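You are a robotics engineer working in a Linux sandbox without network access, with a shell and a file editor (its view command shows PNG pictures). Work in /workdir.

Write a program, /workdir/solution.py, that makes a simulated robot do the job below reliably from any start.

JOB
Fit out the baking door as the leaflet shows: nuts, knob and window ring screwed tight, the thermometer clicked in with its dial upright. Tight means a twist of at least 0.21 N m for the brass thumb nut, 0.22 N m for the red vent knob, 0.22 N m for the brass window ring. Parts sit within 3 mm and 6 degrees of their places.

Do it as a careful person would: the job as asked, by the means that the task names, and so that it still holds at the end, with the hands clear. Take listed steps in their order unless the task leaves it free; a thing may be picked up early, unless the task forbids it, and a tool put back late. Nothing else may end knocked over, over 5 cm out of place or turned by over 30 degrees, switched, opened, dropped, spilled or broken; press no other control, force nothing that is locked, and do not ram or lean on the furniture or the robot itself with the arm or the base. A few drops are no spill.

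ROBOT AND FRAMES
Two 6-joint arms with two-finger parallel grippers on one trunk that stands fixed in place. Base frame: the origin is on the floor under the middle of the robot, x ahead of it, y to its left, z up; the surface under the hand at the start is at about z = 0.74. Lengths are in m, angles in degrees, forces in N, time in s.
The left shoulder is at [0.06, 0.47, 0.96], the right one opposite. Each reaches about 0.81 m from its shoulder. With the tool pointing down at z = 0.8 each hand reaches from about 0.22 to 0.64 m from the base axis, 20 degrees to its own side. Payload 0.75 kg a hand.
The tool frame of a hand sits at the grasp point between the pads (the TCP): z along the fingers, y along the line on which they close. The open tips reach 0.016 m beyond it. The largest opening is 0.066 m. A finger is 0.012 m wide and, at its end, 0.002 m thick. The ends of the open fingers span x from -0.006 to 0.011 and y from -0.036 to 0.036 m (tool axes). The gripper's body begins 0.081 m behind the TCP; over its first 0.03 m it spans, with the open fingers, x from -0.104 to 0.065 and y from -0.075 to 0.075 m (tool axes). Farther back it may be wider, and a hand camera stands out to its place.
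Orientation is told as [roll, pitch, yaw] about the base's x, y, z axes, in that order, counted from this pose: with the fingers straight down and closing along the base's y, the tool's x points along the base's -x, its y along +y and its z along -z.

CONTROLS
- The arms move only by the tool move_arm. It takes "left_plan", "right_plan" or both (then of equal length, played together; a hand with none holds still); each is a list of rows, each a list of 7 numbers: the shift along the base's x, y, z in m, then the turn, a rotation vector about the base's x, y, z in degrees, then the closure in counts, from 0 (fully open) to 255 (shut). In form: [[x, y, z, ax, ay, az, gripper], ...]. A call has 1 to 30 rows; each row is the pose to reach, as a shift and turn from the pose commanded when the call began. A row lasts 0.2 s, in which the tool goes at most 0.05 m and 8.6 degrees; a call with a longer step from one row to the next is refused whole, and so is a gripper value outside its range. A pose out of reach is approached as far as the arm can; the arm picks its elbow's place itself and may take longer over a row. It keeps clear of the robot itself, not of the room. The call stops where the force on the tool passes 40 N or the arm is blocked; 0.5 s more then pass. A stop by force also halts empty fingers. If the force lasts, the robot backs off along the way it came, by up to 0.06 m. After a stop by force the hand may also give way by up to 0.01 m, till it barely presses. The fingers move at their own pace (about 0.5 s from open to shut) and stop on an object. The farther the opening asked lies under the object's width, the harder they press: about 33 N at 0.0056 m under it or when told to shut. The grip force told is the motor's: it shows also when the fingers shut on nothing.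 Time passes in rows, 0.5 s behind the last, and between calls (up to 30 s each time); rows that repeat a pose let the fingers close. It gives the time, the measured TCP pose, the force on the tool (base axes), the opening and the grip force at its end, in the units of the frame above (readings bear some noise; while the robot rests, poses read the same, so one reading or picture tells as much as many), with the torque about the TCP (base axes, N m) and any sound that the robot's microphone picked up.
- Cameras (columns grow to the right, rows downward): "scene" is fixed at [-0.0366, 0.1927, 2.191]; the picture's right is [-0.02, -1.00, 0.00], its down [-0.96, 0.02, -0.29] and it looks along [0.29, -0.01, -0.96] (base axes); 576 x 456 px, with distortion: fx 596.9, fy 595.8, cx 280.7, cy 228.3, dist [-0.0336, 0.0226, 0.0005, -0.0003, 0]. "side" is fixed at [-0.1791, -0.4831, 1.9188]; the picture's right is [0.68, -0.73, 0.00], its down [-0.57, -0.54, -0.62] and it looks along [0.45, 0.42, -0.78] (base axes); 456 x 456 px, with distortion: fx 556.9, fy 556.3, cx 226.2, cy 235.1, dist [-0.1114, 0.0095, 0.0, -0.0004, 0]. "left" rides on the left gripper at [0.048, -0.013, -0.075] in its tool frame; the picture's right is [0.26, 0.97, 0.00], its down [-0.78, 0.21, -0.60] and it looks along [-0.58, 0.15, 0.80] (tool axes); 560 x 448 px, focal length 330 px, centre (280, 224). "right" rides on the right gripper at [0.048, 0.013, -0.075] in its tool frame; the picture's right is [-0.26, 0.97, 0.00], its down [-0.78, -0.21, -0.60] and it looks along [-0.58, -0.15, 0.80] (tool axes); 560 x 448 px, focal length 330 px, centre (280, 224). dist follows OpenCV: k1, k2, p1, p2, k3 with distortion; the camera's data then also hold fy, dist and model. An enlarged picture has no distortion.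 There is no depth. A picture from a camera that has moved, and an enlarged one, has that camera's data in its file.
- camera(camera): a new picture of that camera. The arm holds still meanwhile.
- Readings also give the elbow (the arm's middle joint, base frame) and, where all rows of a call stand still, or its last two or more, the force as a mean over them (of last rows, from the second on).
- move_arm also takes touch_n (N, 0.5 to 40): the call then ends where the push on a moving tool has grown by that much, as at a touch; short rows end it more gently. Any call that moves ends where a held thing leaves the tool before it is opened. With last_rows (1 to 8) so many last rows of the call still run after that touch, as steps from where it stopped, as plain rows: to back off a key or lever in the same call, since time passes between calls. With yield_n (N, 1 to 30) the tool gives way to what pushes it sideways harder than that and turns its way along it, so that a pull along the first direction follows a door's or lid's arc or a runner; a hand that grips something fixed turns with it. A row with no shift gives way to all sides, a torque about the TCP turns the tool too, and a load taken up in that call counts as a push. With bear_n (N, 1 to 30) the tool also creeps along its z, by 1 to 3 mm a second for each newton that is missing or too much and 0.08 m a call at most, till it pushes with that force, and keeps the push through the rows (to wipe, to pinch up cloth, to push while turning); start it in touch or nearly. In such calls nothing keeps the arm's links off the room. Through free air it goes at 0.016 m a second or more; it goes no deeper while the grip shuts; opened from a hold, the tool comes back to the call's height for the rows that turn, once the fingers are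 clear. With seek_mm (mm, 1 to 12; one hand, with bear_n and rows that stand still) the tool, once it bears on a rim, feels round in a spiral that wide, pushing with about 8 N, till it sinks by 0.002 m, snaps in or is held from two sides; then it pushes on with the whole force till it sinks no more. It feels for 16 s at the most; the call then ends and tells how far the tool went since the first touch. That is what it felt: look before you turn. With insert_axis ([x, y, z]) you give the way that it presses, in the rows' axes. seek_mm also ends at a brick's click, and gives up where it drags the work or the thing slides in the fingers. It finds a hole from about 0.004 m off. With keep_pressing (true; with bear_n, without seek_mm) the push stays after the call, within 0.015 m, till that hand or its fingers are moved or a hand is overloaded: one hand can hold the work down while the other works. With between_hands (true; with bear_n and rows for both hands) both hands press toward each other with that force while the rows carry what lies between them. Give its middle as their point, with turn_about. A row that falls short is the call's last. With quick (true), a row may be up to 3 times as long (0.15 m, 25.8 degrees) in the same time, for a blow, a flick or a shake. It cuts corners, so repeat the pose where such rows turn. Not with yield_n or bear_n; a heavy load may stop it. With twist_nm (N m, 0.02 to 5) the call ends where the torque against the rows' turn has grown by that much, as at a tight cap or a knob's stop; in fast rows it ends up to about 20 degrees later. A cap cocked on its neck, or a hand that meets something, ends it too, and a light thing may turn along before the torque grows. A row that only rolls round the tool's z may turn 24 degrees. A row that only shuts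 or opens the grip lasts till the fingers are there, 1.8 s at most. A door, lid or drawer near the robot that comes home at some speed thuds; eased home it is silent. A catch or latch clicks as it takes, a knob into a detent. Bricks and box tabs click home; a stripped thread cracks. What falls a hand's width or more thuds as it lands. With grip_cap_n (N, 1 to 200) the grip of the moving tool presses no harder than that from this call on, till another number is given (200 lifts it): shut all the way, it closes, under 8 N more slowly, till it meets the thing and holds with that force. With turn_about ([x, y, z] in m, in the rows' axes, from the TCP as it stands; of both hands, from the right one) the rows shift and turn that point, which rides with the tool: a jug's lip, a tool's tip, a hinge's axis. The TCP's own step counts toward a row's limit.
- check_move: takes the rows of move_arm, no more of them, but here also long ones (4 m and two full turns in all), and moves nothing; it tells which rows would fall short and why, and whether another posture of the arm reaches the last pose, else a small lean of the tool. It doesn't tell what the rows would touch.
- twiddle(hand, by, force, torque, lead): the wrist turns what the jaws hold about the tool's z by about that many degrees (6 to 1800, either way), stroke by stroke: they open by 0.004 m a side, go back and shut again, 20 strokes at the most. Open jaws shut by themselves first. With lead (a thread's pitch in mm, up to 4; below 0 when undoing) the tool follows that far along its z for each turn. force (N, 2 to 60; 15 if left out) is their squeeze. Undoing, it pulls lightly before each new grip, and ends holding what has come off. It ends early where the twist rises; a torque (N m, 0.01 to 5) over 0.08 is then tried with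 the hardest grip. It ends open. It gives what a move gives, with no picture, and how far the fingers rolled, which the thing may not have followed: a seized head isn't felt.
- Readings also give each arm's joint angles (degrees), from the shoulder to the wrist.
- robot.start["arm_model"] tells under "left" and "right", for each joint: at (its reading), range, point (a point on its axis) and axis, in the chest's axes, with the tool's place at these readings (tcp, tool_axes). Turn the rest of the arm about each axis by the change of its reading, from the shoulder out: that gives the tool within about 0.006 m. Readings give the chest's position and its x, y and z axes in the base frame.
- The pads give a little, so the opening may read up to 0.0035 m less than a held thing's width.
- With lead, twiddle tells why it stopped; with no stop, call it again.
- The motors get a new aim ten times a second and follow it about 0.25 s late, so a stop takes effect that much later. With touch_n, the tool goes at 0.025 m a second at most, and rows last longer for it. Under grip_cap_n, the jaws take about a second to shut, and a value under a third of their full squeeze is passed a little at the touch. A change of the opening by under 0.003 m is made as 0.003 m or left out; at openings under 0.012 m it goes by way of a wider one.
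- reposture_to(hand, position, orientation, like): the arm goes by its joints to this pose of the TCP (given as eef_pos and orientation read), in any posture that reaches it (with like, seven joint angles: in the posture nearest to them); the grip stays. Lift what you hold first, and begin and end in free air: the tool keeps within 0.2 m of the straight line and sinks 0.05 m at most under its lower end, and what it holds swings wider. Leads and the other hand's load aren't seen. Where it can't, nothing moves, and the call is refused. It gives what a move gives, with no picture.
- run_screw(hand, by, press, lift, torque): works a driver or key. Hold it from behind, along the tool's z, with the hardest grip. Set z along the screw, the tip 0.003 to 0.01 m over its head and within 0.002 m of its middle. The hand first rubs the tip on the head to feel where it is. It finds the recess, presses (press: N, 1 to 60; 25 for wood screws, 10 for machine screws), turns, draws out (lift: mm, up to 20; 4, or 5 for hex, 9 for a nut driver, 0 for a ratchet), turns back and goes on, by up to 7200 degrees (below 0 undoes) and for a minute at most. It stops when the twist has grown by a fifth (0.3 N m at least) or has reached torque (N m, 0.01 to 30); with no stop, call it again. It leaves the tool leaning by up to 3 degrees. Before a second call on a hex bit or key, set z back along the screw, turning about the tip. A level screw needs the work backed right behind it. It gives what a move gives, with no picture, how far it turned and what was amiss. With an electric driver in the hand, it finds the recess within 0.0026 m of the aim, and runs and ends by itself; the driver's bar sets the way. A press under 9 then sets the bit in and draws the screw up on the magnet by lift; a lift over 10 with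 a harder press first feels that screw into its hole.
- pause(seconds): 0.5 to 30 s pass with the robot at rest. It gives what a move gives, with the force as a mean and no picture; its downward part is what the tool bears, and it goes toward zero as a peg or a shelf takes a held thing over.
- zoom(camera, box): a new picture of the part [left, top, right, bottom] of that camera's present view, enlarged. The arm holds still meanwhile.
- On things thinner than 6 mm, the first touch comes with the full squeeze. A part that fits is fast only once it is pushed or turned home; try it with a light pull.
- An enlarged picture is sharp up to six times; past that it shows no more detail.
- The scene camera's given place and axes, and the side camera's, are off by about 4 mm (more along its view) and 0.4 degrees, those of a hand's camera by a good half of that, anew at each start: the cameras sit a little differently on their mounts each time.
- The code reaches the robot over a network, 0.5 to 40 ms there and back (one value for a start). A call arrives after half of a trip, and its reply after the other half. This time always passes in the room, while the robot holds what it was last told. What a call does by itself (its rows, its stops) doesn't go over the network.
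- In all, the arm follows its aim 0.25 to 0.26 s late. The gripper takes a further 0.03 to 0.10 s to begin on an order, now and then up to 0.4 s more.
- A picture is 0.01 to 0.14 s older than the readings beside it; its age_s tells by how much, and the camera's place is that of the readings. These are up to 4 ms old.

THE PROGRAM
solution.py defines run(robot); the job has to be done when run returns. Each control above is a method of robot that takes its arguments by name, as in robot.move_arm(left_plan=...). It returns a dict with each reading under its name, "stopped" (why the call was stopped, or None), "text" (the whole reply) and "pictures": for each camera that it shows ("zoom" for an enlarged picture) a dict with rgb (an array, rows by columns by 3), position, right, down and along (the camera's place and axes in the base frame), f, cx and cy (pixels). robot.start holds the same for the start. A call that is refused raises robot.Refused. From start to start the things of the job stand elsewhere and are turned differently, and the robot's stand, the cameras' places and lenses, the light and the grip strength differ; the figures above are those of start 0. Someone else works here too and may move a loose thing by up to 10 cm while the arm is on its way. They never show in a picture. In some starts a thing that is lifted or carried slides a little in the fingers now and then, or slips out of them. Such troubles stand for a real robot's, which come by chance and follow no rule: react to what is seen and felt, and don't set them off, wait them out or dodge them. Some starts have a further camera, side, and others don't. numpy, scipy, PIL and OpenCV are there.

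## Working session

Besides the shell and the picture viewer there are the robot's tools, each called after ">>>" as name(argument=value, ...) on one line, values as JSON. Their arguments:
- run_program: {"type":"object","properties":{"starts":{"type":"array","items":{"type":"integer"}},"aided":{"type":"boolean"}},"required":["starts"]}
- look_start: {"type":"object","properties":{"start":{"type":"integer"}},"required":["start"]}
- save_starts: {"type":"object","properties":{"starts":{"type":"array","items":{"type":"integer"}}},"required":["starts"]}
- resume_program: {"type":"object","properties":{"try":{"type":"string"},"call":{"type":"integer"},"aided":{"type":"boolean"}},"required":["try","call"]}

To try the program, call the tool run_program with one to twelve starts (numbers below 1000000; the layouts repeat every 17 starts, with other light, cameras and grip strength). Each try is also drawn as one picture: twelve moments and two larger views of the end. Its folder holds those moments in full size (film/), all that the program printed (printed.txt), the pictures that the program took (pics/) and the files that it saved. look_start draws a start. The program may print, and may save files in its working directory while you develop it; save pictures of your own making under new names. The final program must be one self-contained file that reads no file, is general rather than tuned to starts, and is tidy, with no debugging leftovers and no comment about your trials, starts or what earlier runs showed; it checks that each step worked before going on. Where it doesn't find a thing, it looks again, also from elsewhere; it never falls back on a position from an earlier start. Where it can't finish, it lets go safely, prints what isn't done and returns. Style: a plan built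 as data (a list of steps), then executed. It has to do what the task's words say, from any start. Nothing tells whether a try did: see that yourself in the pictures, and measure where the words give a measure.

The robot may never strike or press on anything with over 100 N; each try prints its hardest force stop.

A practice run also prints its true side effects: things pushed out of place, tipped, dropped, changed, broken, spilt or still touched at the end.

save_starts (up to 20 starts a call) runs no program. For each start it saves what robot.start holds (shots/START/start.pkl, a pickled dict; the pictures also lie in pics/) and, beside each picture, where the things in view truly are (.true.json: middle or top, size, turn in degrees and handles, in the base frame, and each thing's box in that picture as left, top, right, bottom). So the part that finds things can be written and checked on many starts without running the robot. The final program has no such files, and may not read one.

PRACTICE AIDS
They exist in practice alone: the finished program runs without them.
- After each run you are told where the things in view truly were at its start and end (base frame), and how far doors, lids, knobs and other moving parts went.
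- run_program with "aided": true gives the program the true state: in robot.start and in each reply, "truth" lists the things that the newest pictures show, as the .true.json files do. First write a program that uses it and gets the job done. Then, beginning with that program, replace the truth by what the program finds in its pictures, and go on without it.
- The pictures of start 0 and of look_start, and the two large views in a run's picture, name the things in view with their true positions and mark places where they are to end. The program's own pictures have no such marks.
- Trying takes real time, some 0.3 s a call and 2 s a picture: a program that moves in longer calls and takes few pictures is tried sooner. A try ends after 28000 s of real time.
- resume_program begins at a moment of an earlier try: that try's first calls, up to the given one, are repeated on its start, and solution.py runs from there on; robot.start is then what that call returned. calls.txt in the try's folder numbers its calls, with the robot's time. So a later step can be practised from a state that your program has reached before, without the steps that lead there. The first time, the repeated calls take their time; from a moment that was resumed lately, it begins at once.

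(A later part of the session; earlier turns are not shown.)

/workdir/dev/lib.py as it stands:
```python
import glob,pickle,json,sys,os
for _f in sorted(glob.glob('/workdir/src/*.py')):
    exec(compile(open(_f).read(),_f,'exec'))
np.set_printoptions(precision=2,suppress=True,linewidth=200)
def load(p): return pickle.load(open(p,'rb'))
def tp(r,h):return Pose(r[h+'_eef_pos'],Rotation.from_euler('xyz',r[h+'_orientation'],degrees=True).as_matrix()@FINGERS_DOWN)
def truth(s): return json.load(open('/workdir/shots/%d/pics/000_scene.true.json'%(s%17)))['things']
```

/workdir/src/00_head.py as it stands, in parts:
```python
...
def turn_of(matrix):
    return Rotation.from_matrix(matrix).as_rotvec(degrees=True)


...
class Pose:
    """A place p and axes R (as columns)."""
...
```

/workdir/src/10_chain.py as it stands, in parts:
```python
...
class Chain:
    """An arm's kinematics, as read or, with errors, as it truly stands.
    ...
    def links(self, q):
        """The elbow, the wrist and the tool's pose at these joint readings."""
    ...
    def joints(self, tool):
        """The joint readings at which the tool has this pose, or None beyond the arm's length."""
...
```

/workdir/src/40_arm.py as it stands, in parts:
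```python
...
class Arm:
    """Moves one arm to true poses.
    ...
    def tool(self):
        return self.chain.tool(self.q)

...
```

```bash
cd /workdir; cat > /tmp/t.py <<'E'
exec(open('/workdir/dev/lib.py').read())
D=load('runs/007_start5/D.pkl');C=Chain(np.array([.06,.47,.96]));K=Arm.STIFFNESS
def leads(q,F,T):
    _,w,t=C.links(q);J=np.column_stack([(C.links(q+.01*e)[1]-w)/np.radians(.01) for e in np.eye(6)[:3]])
    A=np.column_stack([np.radians(turn_of(C.tool(q+.01*e).R@t.R.T))/np.radians(.01) for e in np.eye(6)[3:]])
    return -np.r_[J.T@F,A.T@T]/K
a0=D[0][1];q0=D[0][2];print(a0)
for tag,a,q,p,F,T in D[:75]:
    l=leads(q,F,T);print(tag[:6],'aim',(a-a0)[:5],'q',(q-q0)[:5],'lead',l[:5],'tgt-aim',(q+l-a)[:5])
E
python3 /tmp/t.py | cut -c1-220
```

```text
[-29.05  22.82  88.77   0.78  70.39   0.78]
pre aim [0. 0. 0. 0. 0.] q [0. 0. 0. 0. 0.] lead [ 0.07  1.    0.69  0.44 -0.22] tgt-aim [-0.09  1.07  0.58  0.32 -0.05]
stair0 aim [0.03 0.   0.   0.   0.  ] q [-0.04  0.09  0.09  0.   -0.07] lead [ 0.21  0.86  0.58  0.31 -0.23] tgt-aim [-0.02  1.01  0.56  0.2  -0.13]
stair0 aim [0.06 0.   0.   0.   0.  ] q [ 0.08  0.12  0.09  0.01 -0.02] lead [-0.18  1.08  0.59  0.2  -0.2 ] tgt-aim [-0.33  1.27  0.56  0.09 -0.04]
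stair0 aim [0.09 0.   0.   0.   0.  ] q [ 0.08  0.12  0.16  0.01 -0.08] lead [ 0.12  0.92  0.42  0.36 -0.23] tgt-aim [-0.06  1.11  0.47  0.25 -0.14]
stair0 aim [0.12 0.   0.   0.   0.  ] q [ 0.09  0.11  0.22  0.01 -0.13] lead [ 0.38  0.85  0.34  0.4  -0.25] tgt-aim [ 0.18  1.03  0.44  0.29 -0.2 ]
stair0 aim [0.15 0.   0.   0.   0.  ] q [ 0.15  0.22  0.14  0.01 -0.07] lead [ 0.17  1.16  0.25  0.42 -0.12] tgt-aim [ 0.    1.45  0.28  0.31 -0.01]
stair0 aim [0.18 0.   0.   0.   0.  ] q [ 0.22  0.22  0.17  0.01 -0.09] lead [ 0.05  0.77  0.25  0.47 -0.16] tgt-aim [-0.08  1.05  0.31  0.37 -0.08]
stair0 aim [0.21 0.   0.   0.   0.  ] q [ 0.21  0.23  0.17  0.01 -0.  ] lead [ 0.07  1.03  0.23  0.25 -0.11] tgt-aim [-0.1   1.32  0.29  0.15  0.06]
stair0 aim [0.24 0.   0.   0.   0.  ] q [ 0.26  0.22  0.21  0.02 -0.03] lead [ 0.2   1.21  0.32  0.24 -0.02] tgt-aim [0.06 1.5  0.41 0.14 0.12]
stair0 aim [0.27 0.   0.   0.   0.  ] q [ 0.27  0.23  0.24  0.02 -0.07] lead [ 0.05  0.54  0.17  0.22 -0.  ] tgt-aim [-0.12  0.82  0.29  0.13  0.1 ]
stair0 aim [0.3 0.  0.  0.  0. ] q [ 0.35  0.25  0.22  0.02 -0.08] lead [ 0.16  1.04  0.29  0.42 -0.12] tgt-aim [ 0.04  1.36  0.39  0.33 -0.03]
stair0 aim [0.33 0.   0.   0.   0.  ] q [ 0.35  0.24  0.28  0.02 -0.12] lead [ 0.53  0.94  0.29  0.08 -0.13] tgt-aim [ 0.39  1.24  0.45 -0.01 -0.08]
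stair0 aim [0.36 0.   0.   0.   0.  ] q [ 0.41  0.31  0.19  0.03 -0.01] lead [ 0.03  0.65  0.29  0.3  -0.16] tgt-aim [-0.09  1.02  0.37  0.21  0.  ]
stair0 aim [0.39 0.   0.   0.   0.  ] q [ 0.39  0.28  0.28  0.03 -0.07] lead [ 0.15  0.74  0.3   0.38 -0.22] tgt-aim [-0.01  1.08  0.47  0.29 -0.11]
stair0 aim [0.42 0.   0.   0.   0.  ] q [ 0.4   0.28  0.32  0.03 -0.1 ] lead [ 0.22  0.95  0.37  0.57 -0.16] tgt-aim [ 0.04  1.3   0.57  0.48 -0.09]
stair1 aim [0.42 0.03 0.   0.   0.  ] q [ 0.41  0.27  0.36  0.03 -0.14] lead [-0.12  0.44  0.16  0.41 -0.19] tgt-aim [-0.3   0.74  0.41  0.32 -0.15]
stair1 aim [0.42 0.06 0.   0.   0.  ] q [ 0.36  0.28  0.38  0.13 -0.17] lead [ 0.1   0.63  0.24  0.32 -0.16] tgt-aim [-0.12  0.91  0.51  0.34 -0.15]
stair1 aim [0.42 0.09 0.   0.   0.  ] q [ 0.37  0.39  0.25  0.13 -0.05] lead [ 0.55  0.64  0.2   0.21 -0.15] tgt-aim [ 0.34  1.    0.34  0.23 -0.02]
stair1 aim [0.42 0.12 0.   0.   0.  ] q [ 0.38  0.37  0.3   0.13 -0.08] lead [ 0.3   0.9   0.34  0.22 -0.16] tgt-aim [ 0.1   1.21  0.53  0.24 -0.07]
stair1 aim [0.42 0.15 0.   0.   0.  ] q [ 0.53  0.4   0.39  0.03 -0.19] lead [ 0.09  0.82 -0.23 -0.24  0.09] tgt-aim [ 0.04  1.13  0.04 -0.32  0.08]
stair1 aim [0.42 0.18 0.   0.   0.  ] q [ 0.54  0.48  0.27  0.03 -0.06] lead [ 0.26  0.57  0.02 -0.31 -0.04] tgt-aim [ 0.21  0.93  0.17 -0.39  0.08]
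stair1 aim [0.42 0.21 0.   0.   0.  ] q [ 0.54  0.49  0.28  0.03 -0.07] lead [ 0.1   1.    0.05 -0.21  0.02] tgt-aim [ 0.05  1.34  0.22 -0.29  0.12]
stair1 aim [0.42 0.24 0.   0.   0.  ] q [ 0.54  0.5   0.29  0.03 -0.09] lead [ 0.29  0.89 -0.05  0.03 -0.06] tgt-aim [ 0.25  1.21  0.12 -0.05  0.03]
stair1 aim [0.42 0.27 0.   0.   0.  ] q [ 0.55  0.49  0.31  0.03 -0.11] lead [ 0.07  0.75 -0.06 -0.3  -0.09] tgt-aim [ 0.04  1.04  0.13 -0.38 -0.03]
stair1 aim [0.42 0.3  0.   0.   0.  ] q [ 0.55  0.5   0.32  0.03 -0.13] lead [-0.02  0.88  0.22 -0.15 -0.16] tgt-aim [-0.06  1.15  0.42 -0.23 -0.11]
stair1 aim [0.42 0.33 0.   0.   0.  ] q [ 0.55  0.51  0.33  0.03 -0.14] lead [ 0.12  0.98  0.1  -0.11 -0.16] tgt-aim [ 0.08  1.22  0.31 -0.19 -0.13]
stair1 aim [0.42 0.36 0.   0.   0.  ] q [ 0.56  0.51  0.35  0.03 -0.16] lead [ 0.28  1.07  0.14 -0.19 -0.15] tgt-aim [ 0.25  1.28  0.37 -0.27 -0.14]
stair1 aim [0.42 0.39 0.   0.   0.  ] q [ 0.56  0.52  0.37  0.03 -0.2 ] lead [ 0.08  1.01  0.17 -0.21 -0.19] tgt-aim [ 0.06  1.21  0.42 -0.29 -0.21]
stair1 aim [0.42 0.42 0.   0.   0.  ] q [ 0.57  0.59  0.3   0.04 -0.1 ] lead [ 0.17  1.01 -0.03 -0.31  0.1 ] tgt-aim [ 0.16  1.25  0.16 -0.38  0.18]
stair2 aim [0.42 0.42 0.03 0.   0.  ] q [ 0.6   0.57  0.34  0.04 -0.11] lead [ 0.13  0.94 -0.08 -0.21  0.08] tgt-aim [ 0.15  1.15  0.12 -0.28  0.14]
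stair2 aim [0.42 0.42 0.06 0.   0.  ] q [ 0.6   0.57  0.35  0.04 -0.13] lead [ 0.16  0.83 -0.08 -0.1  -0.  ] tgt-aim [ 0.18  1.05  0.1  -0.18  0.04]
stair2 aim [0.42 0.42 0.09 0.   0.  ] q [ 0.61  0.6   0.33  0.04 -0.14] lead [ 0.11  0.85 -0.12  0.07  0.06] tgt-aim [ 0.13  1.09  0.01 -0.01  0.1 ]
stair2 aim [0.42 0.42 0.12 0.   0.  ] q [ 0.62  0.6   0.36  0.04 -0.16] lead [ 0.14  0.51  0.41  0.   -0.22] tgt-aim [ 0.18  0.75  0.53 -0.07 -0.2 ]
stair2 aim [0.42 0.42 0.15 0.   0.  ] q [ 0.63  0.58  0.4   0.04 -0.19] lead [ 0.34  0.93  0.42 -0.19 -0.2 ] tgt-aim [ 0.38  1.15  0.56 -0.26 -0.22]
stair2 aim [0.42 0.42 0.18 0.   0.  ] q [ 0.61  0.64  0.39  0.04 -0.14] lead [ 0.38  0.64  0.36 -0.2  -0.26] tgt-aim [ 0.41  0.92  0.46 -0.27 -0.23]
stair2 aim [0.42 0.42 0.21 0.   0.  ] q [ 0.61  0.65  0.41  0.04 -0.17] lead [ 0.23  1.09  0.45 -0.15 -0.09] tgt-aim [ 0.26  1.39  0.53 -0.23 -0.09]
stair2 aim [0.42 0.42 0.24 0.   0.  ] q [ 0.62  0.65  0.47  0.04 -0.22] lead [ 0.22  0.71  0.29 -0.32 -0.12] tgt-aim [ 0.25  1.    0.4  -0.39 -0.16]
stair2 aim [0.42 0.42 0.27 0.   0.  ] q [ 0.63  0.63  0.51  0.04 -0.25] lead [-0.21  0.55  0.19 -0.36 -0.06] tgt-aim [-0.17  0.83  0.31 -0.44 -0.13]
stair2 aim [0.42 0.42 0.3  0.   0.  ] q [ 0.61  0.72  0.36  0.04 -0.09] lead [-0.09  0.75  0.26 -0.06 -0.09] tgt-aim [-0.06  1.12  0.21 -0.13 -0.  ]
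stair2 aim [0.42 0.42 0.33 0.   0.  ] q [ 0.6   0.72  0.39  0.04 -0.12] lead [ 0.09  0.67  0.25 -0.18 -0.06] tgt-aim [ 0.1   1.03  0.19 -0.26 -0.  ]
stair2 aim [0.42 0.42 0.36 0.   0.  ] q [ 0.61  0.72  0.42  0.04 -0.14] lead [ 0.21  0.52  0.14 -0.22 -0.12] tgt-aim [ 0.24  0.88  0.08 -0.29 -0.09]
stair2 aim [0.42 0.42 0.39 0.   0.  ] q [ 0.62  0.71  0.47  0.04 -0.18] lead [ 0.4   0.6   0.29 -0.22 -0.03] tgt-aim [ 0.44  0.95  0.26 -0.3  -0.04]
stair2 aim [0.42 0.42 0.42 0.   0.  ] q [ 0.65  0.67  0.55  0.04 -0.23] lead [-0.    1.16  0.44 -0.3  -0.06] tgt-aim [ 0.06  1.48  0.45 -0.38 -0.11]
stair4 aim [ 0.42  0.42  0.42  0.   -0.03] q [ 0.64  0.73  0.48  0.04 -0.12] lead [-0.03  0.84  0.31 -0.34 -0.14] tgt-aim [ 0.02  1.21  0.26 -0.41 -0.05]
stair4 aim [ 0.42  0.42  0.42  0.   -0.06] q [ 0.65  0.73  0.51  0.04 -0.15] lead [ 0.12  0.64  0.3  -0.22 -0.07] tgt-aim [ 0.19  1.02  0.27 -0.29  0.01]
stair4 aim [ 0.42  0.42  0.42  0.   -0.09] q [ 0.66  0.72  0.56  0.04 -0.18] lead [ 0.37  1.09  0.38 -0.1  -0.07] tgt-aim [ 0.44  1.45  0.41 -0.17  0.01]
stair4 aim [ 0.42  0.42  0.42  0.   -0.12] q [ 0.66  0.72  0.57  0.04 -0.2 ] lead [ 0.06  0.77  0.18 -0.14 -0.03] tgt-aim [ 0.13  1.14  0.22 -0.22  0.07]
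stair4 aim [ 0.42  0.42  0.42  0.   -0.15] q [ 0.64  0.71  0.64  0.04 -0.25] lead [-0.03  0.68  0.17 -0.14  0.01] tgt-aim [ 0.03  1.03  0.28 -0.22  0.08]
stair4 aim [ 0.42  0.42  0.42  0.   -0.18] q [ 0.64  0.78  0.55  0.04 -0.13] lead [-0.09  0.76  0.06 -0.16 -0.01] tgt-aim [-0.03  1.18  0.07 -0.23  0.21]
stair4 aim [ 0.42  0.42  0.42  0.   -0.21] q [ 0.64  0.79  0.56  0.04 -0.15] lead [ 0.01  0.69  0.07 -0.34 -0.04] tgt-aim [ 0.07  1.12  0.09 -0.42  0.2 ]
stair4 aim [ 0.42  0.42  0.42  0.   -0.24] q [ 0.65  0.77  0.6   0.04 -0.18] lead [-0.11  0.74  0.1  -0.26 -0.03] tgt-aim [-0.05  1.15  0.17 -0.34  0.21]
stair4 aim [ 0.42  0.42  0.42  0.   -0.27] q [ 0.65  0.78  0.61  0.04 -0.2 ] lead [ 0.04  0.69  0.03 -0.17  0.  ] tgt-aim [ 0.11  1.11  0.11 -0.24  0.25]
stair4 aim [ 0.42  0.42  0.42  0.   -0.3 ] q [ 0.65  0.78  0.62  0.04 -0.21] lead [-0.11  0.53 -0.51 -0.14  0.35] tgt-aim [-0.05  0.96 -0.42 -0.21  0.61]
stair4 aim [ 0.42  0.42  0.42  0.   -0.33] q [ 0.65  0.79  0.59  0.04 -0.19] lead [ 0.09  0.73 -0.4  -0.02  0.33] tgt-aim [ 0.16  1.17 -0.34 -0.09  0.65]
stair4 aim [ 0.42  0.42  0.42  0.   -0.36] q [ 0.65  0.82  0.55  0.04 -0.17] lead [ 0.02  1.03 -0.32 -0.03  0.28] tgt-aim [ 0.08  1.49 -0.31 -0.11  0.64]
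stair4 aim [ 0.42  0.42  0.42  0.   -0.39] q [ 0.65  0.82  0.55  0.04 -0.17] lead [ 0.26  0.62 -0.36 -0.27  0.25] tgt-aim [ 0.32  1.08 -0.35 -0.34  0.65]
stair4 aim [ 0.42  0.42  0.42  0.   -0.42] q [ 0.66  0.83  0.52  0.04 -0.16] lead [-0.03  0.48 -0.37 -0.2   0.25] tgt-aim [ 0.04  0.95 -0.38 -0.27  0.69]
back0 aim [ 0.35  0.42  0.42  0.   -0.42] q [ 0.64  0.84  0.51  0.04 -0.16] lead [-0.26  0.74 -0.43 -0.25  0.26] tgt-aim [-0.13  1.22 -0.46 -0.32  0.7 ]
back0 aim [ 0.28  0.42  0.42  0.   -0.42] q [ 0.65  0.86  0.48  0.04 -0.15] lead [-0.17  0.41 -0.43 -0.27  0.22] tgt-aim [ 0.04  0.91 -0.48 -0.34  0.67]
back0 aim [ 0.21  0.42  0.42  0.   -0.42] q [ 0.61  0.87  0.47  0.04 -0.14] lead [ 0.05  0.63 -0.27 -0.28  0.27] tgt-aim [ 0.28  1.14 -0.33 -0.35  0.72]
back0 aim [ 0.13  0.42  0.42  0.   -0.42] q [ 0.59  0.88  0.44  0.05 -0.13] lead [-0.15  0.82 -0.25 -0.21  0.24] tgt-aim [ 0.14  1.35 -0.34 -0.28  0.7 ]
back0 aim [ 0.06  0.42  0.42  0.   -0.42] q [ 0.43  0.91  0.37  0.04 -0.09] lead [-0.01  0.61 -0.22 -0.45  0.16] tgt-aim [ 0.19  1.17 -0.39 -0.52  0.66]
back0 aim [-0.01  0.42  0.42  0.   -0.42] q [ 0.41  0.92  0.39  0.03 -0.11] lead [-0.2   0.62 -0.33 -0.39  0.2 ] tgt-aim [ 0.06  1.18 -0.47 -0.47  0.69]
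back0 aim [-0.08  0.42  0.42  0.   -0.42] q [ 0.31  0.94  0.35 -0.07 -0.09] lead [-0.27  0.43  0.27 -0.39 -0.34] tgt-aim [-0.04  1.01  0.08 -0.57  0.17]
back0 aim [-0.15  0.42  0.42  0.   -0.42] q [ 0.3   0.94  0.37 -0.07 -0.11] lead [ 0.21  0.81  0.4  -0.16 -0.36] tgt-aim [ 0.49  1.39  0.23 -0.34  0.12]
back0 aim [-0.22  0.42  0.42  0.   -0.42] q [ 0.18  0.97  0.39 -0.06 -0.16] lead [-0.04  0.57  0.28 -0.37 -0.3 ] tgt-aim [ 0.19  1.18  0.13 -0.54  0.14]
back0 aim [-0.29  0.42  0.42  0.   -0.42] q [ 0.16  0.97  0.41 -0.06 -0.18] lead [ 0.04  0.86  0.3  -0.39 -0.33] tgt-aim [ 0.33  1.47  0.17 -0.56  0.09]
back0 aim [-0.37  0.42  0.42  0.   -0.42] q [ 0.08  0.97  0.44 -0.17 -0.21] lead [ 0.03  0.43  0.3  -0.15 -0.37] tgt-aim [ 0.31  1.05  0.2  -0.43  0.02]
back0 aim [-0.44  0.42  0.42  0.   -0.42] q [ 0.08  0.97  0.47 -0.17 -0.24] lead [ 0.05  0.57  0.31 -0.38 -0.34] tgt-aim [ 0.4   1.18  0.24 -0.66  0.01]
back1 aim [-0.44  0.11  0.42  0.   -0.42] q [ 0.07  0.94  0.52 -0.17 -0.26] lead [-0.06  0.26 -0.34 -0.36  0.34] tgt-aim [ 0.28  1.16 -0.35 -0.64  0.68]
back1 aim [-0.44 -0.21  0.42  0.   -0.42] q [-0.11  0.97  0.45 -0.07 -0.22] lead [-0.26 -0.01  0.21  0.41 -0.24] tgt-aim [-0.1   1.23  0.12  0.22  0.14]
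back1 aim [-0.44 -0.52  0.42  0.   -0.42] q [-0.11  0.96  0.44 -0.07 -0.2 ] lead [-0.25 -0.51 -0.49  0.31  0.27] tgt-aim [-0.08  1.04 -0.58  0.12  0.67]
back1 aim [-0.44 -0.84  0.42  0.   -0.42] q [-0.17  0.96  0.4   0.03 -0.16] lead [-0.28 -0.48 -0.33  0.32  0.19] tgt-aim [-0.18  1.38 -0.47  0.24  0.63]
back1 aim [-0.44 -1.15  0.42  0.   -0.42] q [-0.17  0.92  0.41  0.03 -0.24] lead [-0.07 -1.09  0.19 -0.05 -0.33] tgt-aim [ 0.03  1.05  0.06 -0.13  0.03]
back1 aim [-0.44 -1.47  0.42  0.   -0.42] q [-0.2   0.92  0.37  0.03 -0.2 ] lead [-0.09 -1.45 -0.43 -0.02  0.27] tgt-aim [-0.01  1.01 -0.6  -0.11  0.67]
```

```bash
cd /workdir; cat > /tmp/t.py <<'E'
exec(open('/workdir/dev/lib.py').read())
H=load('runs/005_start5/hyst.pkl');C=Chain(np.array([.06,.47,.96]));K=Arm.STIFFNESS
def taus(q,F,T):
    _,w,t=C.links(q);J=np.column_stack([(C.links(q+.01*e)[1]-w)/np.radians(.01) for e in np.eye(6)[:3]])
    A=np.column_stack([np.radians(turn_of(C.tool(q+.01*e).R@t.R.T))/np.radians(.01) for e in np.eye(6)[3:]])
    return -np.r_[J.T@F,A.T@T]
for p,R,r in H[:63]:
    a=C.joints(Pose(p,R));q=C.joints(tp(r,'left'));j=np.array(r['left_joint angles'])[[0,1,3,4,5,6]]*[-1,1,1,-1,1,-1]
    print(((p-H[0][0])*1e3).round(0),'aim',(a-C.joints(Pose(*H[0][:2])))[:5],'aim-j',(a-j)[:5],'tau/K',(taus(q,np.array(r['left_ft_force']),np.array(r['left_torque']))/K)[:5])
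E
python3 /tmp/t.py | cut -c1-220
```

```text
[0. 0. 0.] aim [0. 0. 0. 0. 0.] aim-j [-0.43  1.09  0.46  1.2  -1.25] tau/K [ 0.02  0.98  0.65  0.03 -0.39]
[ 0.  0. -2.] aim [ 0.    0.15  0.17  0.   -0.32] aim-j [-0.43  1.04  0.33  1.2  -1.17] tau/K [-0.23  1.21  0.74  0.11 -0.32]
[ 0.  0. -4.] aim [ 0.    0.3   0.34  0.   -0.65] aim-j [-0.43  1.    0.4   1.2  -1.29] tau/K [ 0.07  1.08  0.6   0.11 -0.31]
[ 0.  0. -6.] aim [ 0.    0.46  0.51  0.   -0.97] aim-j [-0.43  0.95  0.57  1.2  -1.32] tau/K [ 0.27  1.09  0.72  0.16 -0.35]
[ 0.  0. -8.] aim [ 0.    0.62  0.68  0.   -1.29] aim-j [-0.43  1.01  0.43  1.2  -1.34] tau/K [ 0.02  0.93  0.63  0.13 -0.34]
[  0.   0. -10.] aim [ 0.    0.78  0.84  0.   -1.62] aim-j [-0.43  0.87  0.49  1.2  -1.26] tau/K [ 0.43  0.87  0.54  0.12 -0.35]
[ 0.  0. -8.] aim [ 0.    0.62  0.68  0.   -1.29] aim-j [-0.43  0.71  0.23  1.2  -0.94] tau/K [0.01 0.46 0.37 0.06 0.09]
[ 0.  0. -6.] aim [ 0.    0.46  0.51  0.   -0.97] aim-j [-0.43  0.55  0.07  1.2  -0.82] tau/K [ 0.01  0.26 -0.23  0.21  0.36]
[ 0.  0. -4.] aim [ 0.    0.3   0.34  0.   -0.65] aim-j [-0.43  0.4  -0.1   1.2  -0.79] tau/K [ 0.12  0.17 -0.21 -0.04  0.42]
[ 0.  0. -2.] aim [ 0.    0.15  0.17  0.   -0.32] aim-j [-0.43  0.24 -0.27  1.2  -0.77] tau/K [ 0.04  0.02 -0.44  0.15  0.35]
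[0. 0. 0.] aim [0. 0. 0. 0. 0.] aim-j [-0.43  0.09 -0.34  1.2  -0.75] tau/K [ 0.27 -0.05 -0.67 -0.1   0.32]
[0. 0. 2.] aim [ 0.   -0.15 -0.18  0.    0.33] aim-j [-0.43 -0.06 -0.52  1.2  -0.72] tau/K [ 0.07 -0.66 -0.87  0.32  0.37]
[0. 0. 4.] aim [ 0.   -0.3  -0.35  0.    0.65] aim-j [-0.43 -0.21 -0.5   1.2  -0.79] tau/K [-0.07 -0.6  -0.77 -0.07  0.37]
[0. 0. 6.] aim [ 0.   -0.44 -0.54  0.    0.98] aim-j [-0.43 -0.35 -0.38  1.2  -0.87] tau/K [ 0.2  -0.79 -0.88 -0.11  0.36]
[0. 0. 8.] aim [ 0.   -0.59 -0.72  0.    1.31] aim-j [-0.53 -0.4  -0.46  1.2  -0.74] tau/K [-0.03 -0.91 -0.97  0.06  0.35]
[ 0.  0. 10.] aim [ 0.   -0.73 -0.9   0.    1.63] aim-j [-0.53 -0.54 -0.35  1.2  -0.91] tau/K [ 0.2  -0.72 -0.82 -0.01  0.29]
[0. 0. 8.] aim [ 0.   -0.59 -0.72  0.    1.31] aim-j [-0.53 -0.4  -0.06  1.2  -1.24] tau/K [ 0.17 -0.38 -0.61  0.13 -0.14]
[0. 0. 6.] aim [ 0.   -0.44 -0.54  0.    0.98] aim-j [-0.53 -0.25  0.12  1.2  -1.37] tau/K [ 0.09 -0.49  0.03 -0.02 -0.36]
[0. 0. 4.] aim [ 0.   -0.3  -0.35  0.    0.65] aim-j [-0.53 -0.11  0.3   1.2  -1.29] tau/K [-0.06  0.05  0.45  0.06 -0.31]
[0. 0. 2.] aim [ 0.   -0.15 -0.18  0.    0.33] aim-j [-0.53  0.04  0.48  1.2  -1.32] tau/K [ 0.05  0.1   0.58  0.08 -0.37]
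[ 1. -1.  2.] aim [ 0.    0.2  -0.74  0.    0.54] aim-j [-0.53  0.39 -0.18  1.2  -1.01] tau/K [ 0.12 -0.04 -0.48  0.18 -0.01]
[ 3. -3.  2.] aim [ 0.    0.55 -1.3   0.    0.75] aim-j [-0.53  0.74 -0.45  1.2  -0.79] tau/K [ 0.08  0.5  -0.92 -0.01  0.32]
[ 4. -4.  2.] aim [ 0.    0.91 -1.87  0.    0.97] aim-j [-0.53  0.9  -0.52  1.2  -0.68] tau/K [ 0.24  0.9  -0.79 -0.11  0.31]
[ 6. -6.  2.] aim [ 0.    1.26 -2.44  0.    1.19] aim-j [-0.53  0.95 -0.49  1.2  -0.86] tau/K [ 0.1   0.58 -0.85  0.17  0.35]
[ 7. -7.  2.] aim [ 0.    1.61 -3.02  0.    1.41] aim-j [-0.53  0.91 -0.67  1.2  -0.74] tau/K [-0.    0.73 -0.81  0.1   0.33]
[ 9. -8.  2.] aim [ 0.    1.97 -3.6   0.    1.63] aim-j [-0.53  0.86 -0.55  1.2  -0.82] tau/K [ 0.16  0.84 -0.8  -0.01  0.34]
[ 7. -7.  2.] aim [ 0.    1.61 -3.02  0.    1.41] aim-j [-0.53  0.51  0.13  1.2  -1.04] tau/K [ 0.02  0.5   0.22  0.1  -0.17]
[ 6. -6.  2.] aim [ 0.    1.26 -2.44  0.    1.19] aim-j [-0.53  0.15  0.41  1.2  -1.16] tau/K [-0.02  0.31  0.61 -0.02 -0.33]
[ 4. -4.  2.] aim [ 0.    0.91 -1.87  0.    0.97] aim-j [-0.53 -0.2   0.58  1.2  -1.28] tau/K [ 0.04  0.06  0.7   0.   -0.36]
[ 3. -3.  2.] aim [ 0.    0.55 -1.3   0.    0.75] aim-j [-0.53 -0.56  0.65  1.2  -1.29] tau/K [ 0.2  -0.64  0.71 -0.   -0.35]
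[ 1. -1.  2.] aim [ 0.    0.2  -0.74  0.    0.54] aim-j [-0.53 -0.91  0.62  1.2  -1.31] tau/K [ 0.19 -1.1   0.56  0.26 -0.34]
[0. 0. 2.] aim [ 0.   -0.15 -0.18  0.    0.33] aim-j [-0.53 -1.26  0.48  1.2  -1.22] tau/K [ 0.08 -1.48  0.57  0.15 -0.34]
[-1.  1.  2.] aim [ 0.   -0.5   0.38  0.    0.12] aim-j [-0.53 -1.41  0.54  1.2  -1.23] tau/K [-0.05 -1.64  0.52  0.03 -0.4 ]
[-3.  3.  2.] aim [ 0.   -0.85  0.94  0.   -0.09] aim-j [-0.53 -1.56  0.69  1.2  -1.24] tau/K [ 0.15 -1.6   0.68  0.07 -0.3 ]
[-4.  4.  2.] aim [ 0.   -1.19  1.49  0.   -0.3 ] aim-j [-0.53 -1.6   0.64  1.2  -1.24] tau/K [ 0.04 -1.6   0.65  0.06 -0.33]
[-6.  6.  2.] aim [ 0.   -1.54  2.04  0.   -0.5 ] aim-j [-0.53 -1.45  0.59  1.2  -1.34] tau/K [-0.08 -1.63  0.6  -0.05 -0.3 ]
[-4.  4.  2.] aim [ 0.   -1.19  1.49  0.   -0.3 ] aim-j [-0.53 -1.   -0.06  1.2  -1.14] tau/K [ 0.   -1.17 -0.5  -0.09  0.  ]
[-3.  3.  2.] aim [ 0.   -0.85  0.94  0.   -0.09] aim-j [-0.53 -0.66 -0.41  1.2  -0.94] tau/K [-0.01 -0.94 -0.8   0.02  0.22]
[-1.  1.  2.] aim [ 0.   -0.5   0.38  0.    0.12] aim-j [-0.53 -0.31 -0.46  1.2  -0.83] tau/K [ 0.13 -0.62 -0.87 -0.04  0.35]
[0. 0. 2.] aim [ 0.   -0.15 -0.18  0.    0.33] aim-j [-0.53  0.04 -0.32  1.2  -0.92] tau/K [ 0.14 -0.31 -0.85  0.    0.28]
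[1. 1. 2.] aim [ 0.26 -0.15 -0.18  0.    0.33] aim-j [-0.37  0.04 -0.32  1.2  -0.92] tau/K [ 0.07 -0.15 -0.79 -0.03  0.23]
[3. 3. 2.] aim [ 0.52 -0.15 -0.18  0.    0.33] aim-j [-0.41  0.04 -0.33  1.2  -0.92] tau/K [ 0.21 -0.27 -0.81  0.17  0.29]
[4. 4. 2.] aim [ 0.78 -0.14 -0.19  0.    0.33] aim-j [-0.45  0.05 -0.23  1.2  -0.92] tau/K [ 0.36  0.16 -0.69 -0.09  0.36]
[6. 6. 2.] aim [ 1.04 -0.14 -0.2   0.    0.33] aim-j [-0.49  0.05 -0.24  1.2  -0.91] tau/K [ 0.18  0.16 -0.68  0.17  0.14]
[7. 7. 2.] aim [ 1.3  -0.13 -0.21  0.    0.34] aim-j [-0.43  0.06 -0.15  1.2  -0.91] tau/K [ 0.45 -0.01 -0.35  0.01  0.03]
[8. 9. 2.] aim [ 1.55 -0.12 -0.22  0.    0.34] aim-j [-0.37  0.07 -0.17  1.2  -0.9 ] tau/K [-0.03 -0.06 -0.32 -0.11  0.17]
[7. 7. 2.] aim [ 1.3  -0.13 -0.21  0.    0.34] aim-j [-0.73  0.06 -0.15  1.2  -0.91] tau/K [-0.16  0.02 -0.47  0.18  0.21]
[6. 6. 2.] aim [ 1.04 -0.14 -0.2   0.    0.33] aim-j [-0.69  0.05 -0.14  1.2  -0.91] tau/K [-0.18  0.01 -0.62 -0.07  0.23]
[4. 4. 2.] aim [ 0.78 -0.14 -0.19  0.    0.33] aim-j [-0.75  0.05 -0.03  1.2  -0.92] tau/K [ 0.    0.11 -0.52 -0.15  0.31]
[3. 3. 2.] aim [ 0.52 -0.15 -0.18  0.    0.33] aim-j [-0.71  0.04 -0.03  1.2  -1.02] tau/K [-0.17 -0.09 -0.23 -0.19  0.14]
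[1. 1. 2.] aim [ 0.26 -0.15 -0.18  0.    0.33] aim-j [-0.77  0.04 -0.02  1.2  -1.02] tau/K [-0.09 -0.27 -0.32 -0.1   0.15]
[0. 0. 2.] aim [ 0.   -0.15 -0.18  0.    0.33] aim-j [-0.73  0.04 -0.02  1.2  -1.02] tau/K [-0.12 -0.27 -0.26  0.12  0.12]
[-1. -1.  2.] aim [-0.26 -0.15 -0.18  0.    0.33] aim-j [-0.68  0.04 -0.02  1.2  -1.02] tau/K [-0.21  0.02 -0.24  0.19  0.18]
[-3. -3.  2.] aim [-0.52 -0.15 -0.18  0.    0.33] aim-j [-0.74  0.04  0.07  1.2  -1.02] tau/K [-0.07 -0.08 -0.34  0.11  0.18]
[-4. -4.  2.] aim [-0.78 -0.14 -0.19  0.    0.33] aim-j [-0.7   0.05  0.07  1.2  -1.02] tau/K [ 0.18 -0.16  0.16 -0.07  0.03]
[-6. -6.  2.] aim [-1.04 -0.14 -0.2   0.    0.33] aim-j [-0.76  0.05  0.06  1.2  -1.01] tau/K [ 0.01 -0.28 -0.38  0.01  0.16]
[-4. -4.  2.] aim [-0.78 -0.14 -0.19  0.    0.33] aim-j [-0.5   0.05  0.07  1.2  -1.02] tau/K [ 0.04 -0.05  0.03 -0.06 -0.11]
[-3. -3.  2.] aim [-0.52 -0.15 -0.18  0.    0.33] aim-j [-0.44  0.04  0.07  1.2  -1.02] tau/K [ 0.4   0.09  0.07  0.07 -0.06]
[-1. -1.  2.] aim [-0.26 -0.15 -0.18  0.    0.33] aim-j [-0.48  0.04  0.08  1.2  -1.02] tau/K [ 0.23  0.19  0.05 -0.07 -0.09]
[0. 0. 2.] aim [ 0.   -0.15 -0.18  0.    0.33] aim-j [-0.43  0.04  0.08  1.2  -1.02] tau/K [-0.01  0.13 -0.01  0.11 -0.05]
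[0. 0. 2.] aim [ 0.   -0.15 -0.18  0.    0.33] aim-j [-0.43  0.04  0.08  1.2  -1.02] tau/K [ 0.06 -0.19 -0.11  0.12 -0.06]
[0. 0. 2.] aim [ 0.   -0.15 -0.18  0.    0.33] aim-j [-0.53  0.04  0.08  1.2  -1.02] tau/K [ 0.31  0.07  0.02  0.06 -0.02]
[0. 0. 2.] aim [ 0.   -0.15 -0.18  0.    0.33] aim-j [-0.53  0.04  0.08  1.2  -1.02] tau/K [ 0.31 -0.03 -0.01  0.16 -0.04]
```

```bash
cd /workdir; cat > /tmp/t.py <<'E'
exec(open('/workdir/dev/lib.py').read())
C=Chain(np.array([.06,.47,.96]));K=Arm.STIFFNESS*[1,1,1.3,1.3,1.25,1]
def leads(q,F,T):
    _,w,t=C.links(q);J=np.column_stack([(C.links(q+.01*e)[1]-w)/np.radians(.01) for e in np.eye(6)[:3]])
    A=np.column_stack([np.radians(turn_of(C.tool(q+.01*e).R@t.R.T))/np.radians(.01) for e in np.eye(6)[3:]])
    return -np.r_[J.T@F,A.T@T]/K
D=load('runs/007_start3/D.pkl');a0=D[0][1]
for tag,a,q,p,F,T in D[:8]+D[28:]:
    l=leads(q,F,T);print(tag[:6],'aim',(a-a0)[1:5],'aim-q',(a-q)[:5],'lead',l[:5],'tgt-aim',(q+l-a)[[2,3,4]])
D=load('runs/007_start5/D.pkl');a0=D[0][1]
for tag,a,q,p,F,T in D[75:]:
    l=leads(q,F,T)
    if tag[-1] in '24':print(tag[:6],'aim',(a-a0)[1:5],'aim-q',(a-q)[:5],'lead',l[:5],'tgt-aim',(q+l-a)[[2,3,4]])
E
python3 /tmp/t.py | cut -c1-220
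```

```text
fast aim [0. 0. 0. 0.] aim-q [ 0.15 -0.03  0.07  0.44 -0.18] lead [ 0.13  0.98  0.44  0.3  -0.29] tgt-aim [ 0.38 -0.13 -0.12]
fast aim [0.14 0.15 0.28 0.  ] aim-q [ 0.22 -0.29  0.19 -0.13 -0.35] lead [-0.01  1.18  0.5   0.25 -0.31] tgt-aim [0.32 0.39 0.04]
fast aim [-0.07  0.21  0.05  0.01] aim-q [ 0.38 -0.39  0.12 -0.04 -0.02] lead [-0.03  0.73  0.1   0.21 -0.05] tgt-aim [-0.02  0.24 -0.03]
fast aim [ 0.05 -0.    0.03 -0.04] aim-q [ 0.24 -0.35  0.42  0.26 -0.21] lead [ 0.04  0.88  0.51  0.35 -0.32] tgt-aim [ 0.08  0.09 -0.1 ]
fast aim [ 0.03  0.29  0.29 -0.04] aim-q [-0.05 -0.82  0.28  0.08  0.19] lead [ 0.05  0.47 -0.03  0.08  0.2 ] tgt-aim [-0.31 -0.    0.01]
fast aim [ 0.04  0.03  0.21 -0.09] aim-q [ 0.29 -0.51  0.37  0.23 -0.12] lead [ 0.16  0.56  0.4   0.38 -0.3 ] tgt-aim [ 0.03  0.15 -0.18]
fast aim [ 0.19  0.27  0.1  -0.07] aim-q [ 0.07 -0.56  0.55  0.22 -0.55] lead [ 0.15  1.    0.46  0.33 -0.33] tgt-aim [-0.09  0.11  0.22]
fast aim [ 0.02  0.11  0.26 -0.18] aim-q [ 0.03 -0.   -0.05  0.06 -0.34] lead [ 0.17  0.92  0.4   0.28 -0.31] tgt-aim [0.44 0.22 0.02]
slower aim [ 0.07  0.09  0.29 -0.15] aim-q [ 0.07 -0.24 -0.08  0.2  -0.1 ] lead [ 0.13  0.85  0.1   0.31 -0.01] tgt-aim [0.18 0.11 0.09]
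slower aim [0.16 0.19 0.28 0.03] aim-q [ 0.13 -0.24 -0.1   0.3  -0.02] lead [-0.24  0.89  0.43  0.39 -0.19] tgt-aim [ 0.53  0.09 -0.17]
slower aim [-0.01  0.03  0.2  -0.03] aim-q [ 0.11 -0.05 -0.26 -0.    0.06] lead [ 0.03  1.05  0.41  0.27 -0.2 ] tgt-aim [ 0.67  0.27 -0.25]
slower aim [ 0.19  0.16  0.17 -0.19] aim-q [ 0.15 -0.19 -0.24  0.28  0.05] lead [-0.14  1.03  0.33  0.07 -0.26] tgt-aim [ 0.57 -0.21 -0.31]
slower aim [-0.05  0.28  0.17 -0.24] aim-q [ 0.14 -0.16 -0.05  0.18 -0.15] lead [ 0.13  1.2   0.52  0.37 -0.34] tgt-aim [ 0.56  0.19 -0.2 ]
slower aim [ 0.1   0.08  0.05 -0.04] aim-q [ 0.13 -0.31  0.03  0.29 -0.02] lead [-0.01  0.67  0.08  0.23  0.14] tgt-aim [ 0.06 -0.06  0.16]
slower aim [ 0.1   0.28  0.02 -0.09] aim-q [ 0.16 -0.45  0.24  0.24 -0.35] lead [-0.    0.77  0.34  0.48 -0.32] tgt-aim [0.1  0.24 0.03]
slower aim [ 0.04  0.01  0.21 -0.22] aim-q [ 0.05 -0.25 -0.36  0.12  0.19] lead [ 0.33  0.62 -0.12 -0.25  0.26] tgt-aim [ 0.24 -0.37  0.07]
slower aim [0.06 0.26 0.22 0.03] aim-q [ 0.06 -0.32  0.16  0.24 -0.23] lead [ 0.03  1.07  0.48  0.34 -0.28] tgt-aim [ 0.32  0.1  -0.05]
slower aim [-0.06  0.25  0.19 -0.1 ] aim-q [ 0.02 -0.23 -0.17 -0.01  0.05] lead [-0.29  0.98  0.42  0.26 -0.07] tgt-aim [ 0.59  0.27 -0.12]
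slower aim [ 0.01  0.2   0.13 -0.09] aim-q [ 0.07 -0.2   0.04  0.25 -0.16] lead [-0.05  1.24  0.59  0.26 -0.36] tgt-aim [ 0.55  0.01 -0.2 ]
slower aim [ 0.09  0.05  0.24 -0.1 ] aim-q [ 0.03 -0.02 -0.22  0.25  0.05] lead [ 0.17  0.84  0.48  0.34 -0.33] tgt-aim [ 0.7   0.09 -0.38]
slower aim [0.21 0.23 0.14 0.  ] aim-q [ 0.06 -0.45 -0.06 -0.07 -0.09] lead [ 0.19  0.45 -0.1  -0.22  0.08] tgt-aim [-0.04 -0.15  0.16]
slower aim [ 0.19  0.01  0.25 -0.13] aim-q [ 0.07 -0.26  0.06 -0.07 -0.16] lead [ 0.3   0.93  0.39  0.43 -0.27] tgt-aim [ 0.34  0.5  -0.11]
rev1 aim [-2.13 -1.16 -0.55  0.71] aim-q [-0.26 -2.39 -0.86  0.    0.32] lead [-0.23 -1.9  -0.73 -0.24  0.32] tgt-aim [ 0.13 -0.24  0.01]
rev1 aim [ 2.27  1.44  0.85 -0.89] aim-q [ 0.12 -0.21  0.18  0.04 -0.18] lead [ 0.32  0.8   0.42  0.34 -0.28] tgt-aim [ 0.24  0.3  -0.1 ]
rev1 aim [-2.13 -1.16 -0.55  0.71] aim-q [-0.04 -2.53 -0.45  0.    0.15] lead [-0.19 -1.67 -0.63 -0.37  0.34] tgt-aim [-0.18 -0.37  0.19]
rev1 aim [ 2.27  1.44  0.85 -0.89] aim-q [ 0.48 -0.2   0.17  0.06 -0.29] lead [-0.02  0.56  0.41  0.31 -0.26] tgt-aim [0.24 0.25 0.03]
rev1 aim [-2.13 -1.16 -0.55  0.71] aim-q [-0.12 -2.36 -0.84 -0.    0.17] lead [-0.11 -1.69 -0.65 -0.48  0.29] tgt-aim [ 0.19 -0.47  0.12]
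rev1 aim [ 2.27  1.44  0.85 -0.89] aim-q [ 0.39  0.09 -0.36 -0.06 -0.15] lead [-0.07  0.9   0.44  0.24 -0.31] tgt-aim [ 0.81  0.3  -0.16]
rev2 aim [-2.13 -1.16 -0.55  0.71] aim-q [ 0.03 -1.98 -1.28 -0.21  0.54] lead [-0.12 -1.51 -0.62 -0.24  0.24] tgt-aim [ 0.66 -0.03 -0.3 ]
rev2 aim [ 2.27  1.44  0.85 -0.89] aim-q [ 0.25 -0.26  0.18  0.36 -0.23] lead [ 0.45  0.87  0.46  0.24 -0.26] tgt-aim [ 0.29 -0.12 -0.03]
rev2 aim [-2.13 -1.16 -0.55  0.71] aim-q [ 0.04 -2.41 -0.49 -0.21 -0.02] lead [-0.06 -1.6  -0.59 -0.46  0.31] tgt-aim [-0.1  -0.25  0.33]
rev2 aim [ 2.27  1.44  0.85 -0.89] aim-q [ 0.1  -0.4   0.47  0.22 -0.58] lead [ 0.13  0.88  0.49  0.27 -0.15] tgt-aim [0.02 0.05 0.44]
rev2 aim [-2.13 -1.16 -0.55  0.71] aim-q [-0.22 -2.68 -0.21 -0.   -0.24] lead [-0.24 -1.69 -0.59 -0.2   0.3 ] tgt-aim [-0.37 -0.2   0.54]
rev2 aim [ 2.27  1.44  0.85 -0.89] aim-q [ 0.17 -0.25  0.23  0.04 -0.19] lead [ 0.14  0.68  0.4   0.35 -0.33] tgt-aim [ 0.17  0.3  -0.14]
rev4 aim [-2.13 -1.16 -0.55  0.71] aim-q [-0.15 -2.29 -0.65 -0.21  0.01] lead [-0.21 -1.54 -0.55 -0.19  0.31] tgt-aim [0.1  0.03 0.3 ]
rev4 aim [ 2.27  1.44  0.85 -0.89] aim-q [ 0.11 -0.33  0.01  0.13 -0.19] lead [0.26 0.73 0.18 0.41 0.07] tgt-aim [0.17 0.28 0.26]
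rev4 aim [-2.13 -1.16 -0.55  0.71] aim-q [-0.11 -2.34 -0.76 -0.11  0.07] lead [-0.27 -1.74 -0.67 -0.24  0.34] tgt-aim [ 0.08 -0.13  0.27]
rev4 aim [ 2.27  1.44  0.85 -0.89] aim-q [ 0.23 -0.34 -0.1   0.04  0.12] lead [ 0.43  0.58 -0.02  0.21  0.18] tgt-aim [0.08 0.17 0.06]
rev4 aim [-2.13 -1.16 -0.55  0.71] aim-q [-0.35 -2.33 -0.81 -0.01  0.31] lead [-0.29 -1.89 -0.68 -0.24  0.29] tgt-aim [ 0.13 -0.23 -0.02]
rev4 aim [ 2.27  1.44  0.85 -0.89] aim-q [ 0.02 -0.3   0.12  0.13 -0.13] lead [ 0.08  1.1   0.48  0.17 -0.29] tgt-aim [ 0.36  0.04 -0.16]
rest aim [ 2.27  1.44  0.85 -0.89] aim-q [ 0.01 -0.3  -0.    0.13 -0.01] lead [ 0.28  0.42  0.3   0.29 -0.26] tgt-aim [ 0.3   0.16 -0.25]
rest aim [ 2.27  1.44  0.85 -0.89] aim-q [-0.03 -0.37  0.06  0.12 -0.1 ] lead [ 0.02  0.94  0.37  0.21 -0.28] tgt-aim [ 0.31  0.09 -0.19]
rest aim [ 2.27  1.44  0.85 -0.89] aim-q [-0.04 -0.35 -0.05  0.12 -0.02] lead [ 0.26  1.1   0.36  0.22 -0.26] tgt-aim [ 0.41  0.1  -0.24]
rest aim [ 2.27  1.44  0.85 -0.89] aim-q [-0.01 -0.45  0.02  0.12 -0.08] lead [ 0.17  0.82  0.21  0.41 -0.26] tgt-aim [ 0.2   0.29 -0.18]
back2 aim [-3.35  0.23  0.   -0.42] aim-q [-0.06 -2.62  0.07  0.01 -0.21] lead [-0.36 -1.59  0.2   0.18 -0.24] tgt-aim [ 0.14  0.17 -0.04]
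back2 aim [-3.35  0.05  0.   -0.42] aim-q [-0.04 -2.6  -0.1   0.01 -0.24] lead [ 0.03 -1.47 -0.38 -0.2   0.19] tgt-aim [-0.29 -0.21  0.43]
back2 aim [-3.35 -0.14  0.   -0.42] aim-q [-0.05 -2.53 -0.28  0.01 -0.32] lead [-0.07 -1.37 -0.26 -0.3  -0.12] tgt-aim [ 0.02 -0.32  0.19]
back2 aim [-3.35 -0.32  0.   -0.42] aim-q [-0.04 -2.47 -0.35  0.02 -0.29] lead [ 0.08 -1.4  -0.62 -0.18  0.2 ] tgt-aim [-0.27 -0.2   0.49]
back2 aim [-3.35 -0.51  0.   -0.42] aim-q [-0.02 -2.52 -0.19  0.02 -0.39] lead [ 0.05 -1.24 -0.59 -0.16  0.14] tgt-aim [-0.4  -0.18  0.52]
back2 aim [-3.35 -0.69  0.   -0.42] aim-q [-0.05 -2.46 -0.29  0.02 -0.33] lead [-0.25 -1.57 -0.72 -0.1   0.15] tgt-aim [-0.43 -0.12  0.48]
back2 aim [-3.35 -0.88  0.   -0.42] aim-q [-0.04 -2.42 -0.46  0.02 -0.29] lead [-0.08 -1.62 -0.52 -0.21  0.03] tgt-aim [-0.06 -0.23  0.33]
back2 aim [-3.35 -1.07  0.   -0.42] aim-q [-0.02 -2.46 -0.21  0.03 -0.39] lead [-0.01 -1.67 -0.61  0.01  0.18] tgt-aim [-0.4  -0.02  0.57]
back2 aim [-3.35 -1.25  0.   -0.42] aim-q [-0.   -2.4  -0.4   0.03 -0.33] lead [-0.27 -1.75 -0.54 -0.21  0.02] tgt-aim [-0.14 -0.24  0.35]
back2 aim [-3.35 -1.44  0.   -0.42] aim-q [-0.03 -2.39 -0.17  0.04 -0.47] lead [-0.21 -1.09 -0.23 -0.19 -0.04] tgt-aim [-0.06 -0.23  0.43]
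back2 aim [-3.35 -1.62  0.   -0.42] aim-q [-0.02 -2.36 -0.16  0.04 -0.39] lead [ 0.04 -1.39 -0.69 -0.07  0.18] tgt-aim [-0.53 -0.11  0.57]
back2 aim [-3.35 -1.81  0.   -0.42] aim-q [-0.01 -2.38 -0.22  0.04 -0.49] lead [ 0.06 -1.41 -0.34 -0.18 -0.18] tgt-aim [-0.11 -0.23  0.31]
back4 aim [-3.35 -1.81 -1.2  -0.31] aim-q [ 0.18 -2.12  0.06  0.12 -0.44] lead [-0.04 -0.95 -0.09 -0.16 -0.03] tgt-aim [-0.15 -0.28  0.41]
back4 aim [-3.35 -1.81 -1.2  -0.19] aim-q [ 0.18 -2.11  0.08  0.12 -0.36] lead [-0.13 -0.96  0.21 -0.06 -0.27] tgt-aim [ 0.13 -0.17  0.09]
back4 aim [-3.35 -1.81 -1.2  -0.08] aim-q [ 0.17 -2.07  0.04  0.12 -0.24] lead [-0.01 -0.86 -0.33  0.07  0.25] tgt-aim [-0.37 -0.05  0.49]
back4 aim [-3.35 -1.81 -1.2   0.04] aim-q [ 0.17 -2.06  0.05  0.12 -0.14] lead [ 0.23 -1.27  0.03  0.2   0.14] tgt-aim [-0.01  0.09  0.28]
back4 aim [-3.35 -1.81 -1.2   0.15] aim-q [ 0.2  -2.05  0.03  0.01 -0.02] lead [ 0.07 -1.06  0.13  0.29  0.11] tgt-aim [0.1  0.28 0.13]
back4 aim [-3.35 -1.81 -1.2   0.27] aim-q [ 0.2  -2.02  0.    0.01  0.09] lead [-0.02 -1.24  0.05  0.13  0.09] tgt-aim [0.05 0.12 0.  ]
back4 aim [-3.35 -1.81 -1.2   0.38] aim-q [ 0.21 -2.08  0.15 -0.1  -0.38] lead [ 0.05 -1.16 -0.57  0.28  0.27] tgt-aim [-0.72  0.38  0.65]
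back4 aim [-3.35 -1.81 -1.2   0.49] aim-q [ 0.21 -2.07  0.17 -0.1  -0.29] lead [ 0.12 -0.98 -0.23  0.17  0.18] tgt-aim [-0.4   0.27  0.47]
back4 aim [-3.35 -1.81 -1.2   0.61] aim-q [ 0.2  -2.01  0.11 -0.1  -0.08] lead [ 0.12 -0.9  -0.    0.23  0.1 ] tgt-aim [-0.12  0.33  0.18]
back4 aim [-3.35 -1.81 -1.2   0.72] aim-q [ 0.2  -2.01  0.13 -0.1   0.01] lead [ 0.22 -0.91  0.09  0.18  0.11] tgt-aim [-0.04  0.28  0.1 ]
back4 aim [-3.35 -1.81 -1.2   0.84] aim-q [ 0.21 -1.99  0.1  -0.1   0.14] lead [-0.01 -1.25 -0.04  0.23  0.11] tgt-aim [-0.14  0.32 -0.03]
back4 aim [-3.35 -1.81 -1.2   0.95] aim-q [ 0.21 -1.98  0.09  0.11 -0.25] lead [-0.1  -0.97 -0.23 -0.2   0.25] tgt-aim [-0.32 -0.3   0.5 ]
```

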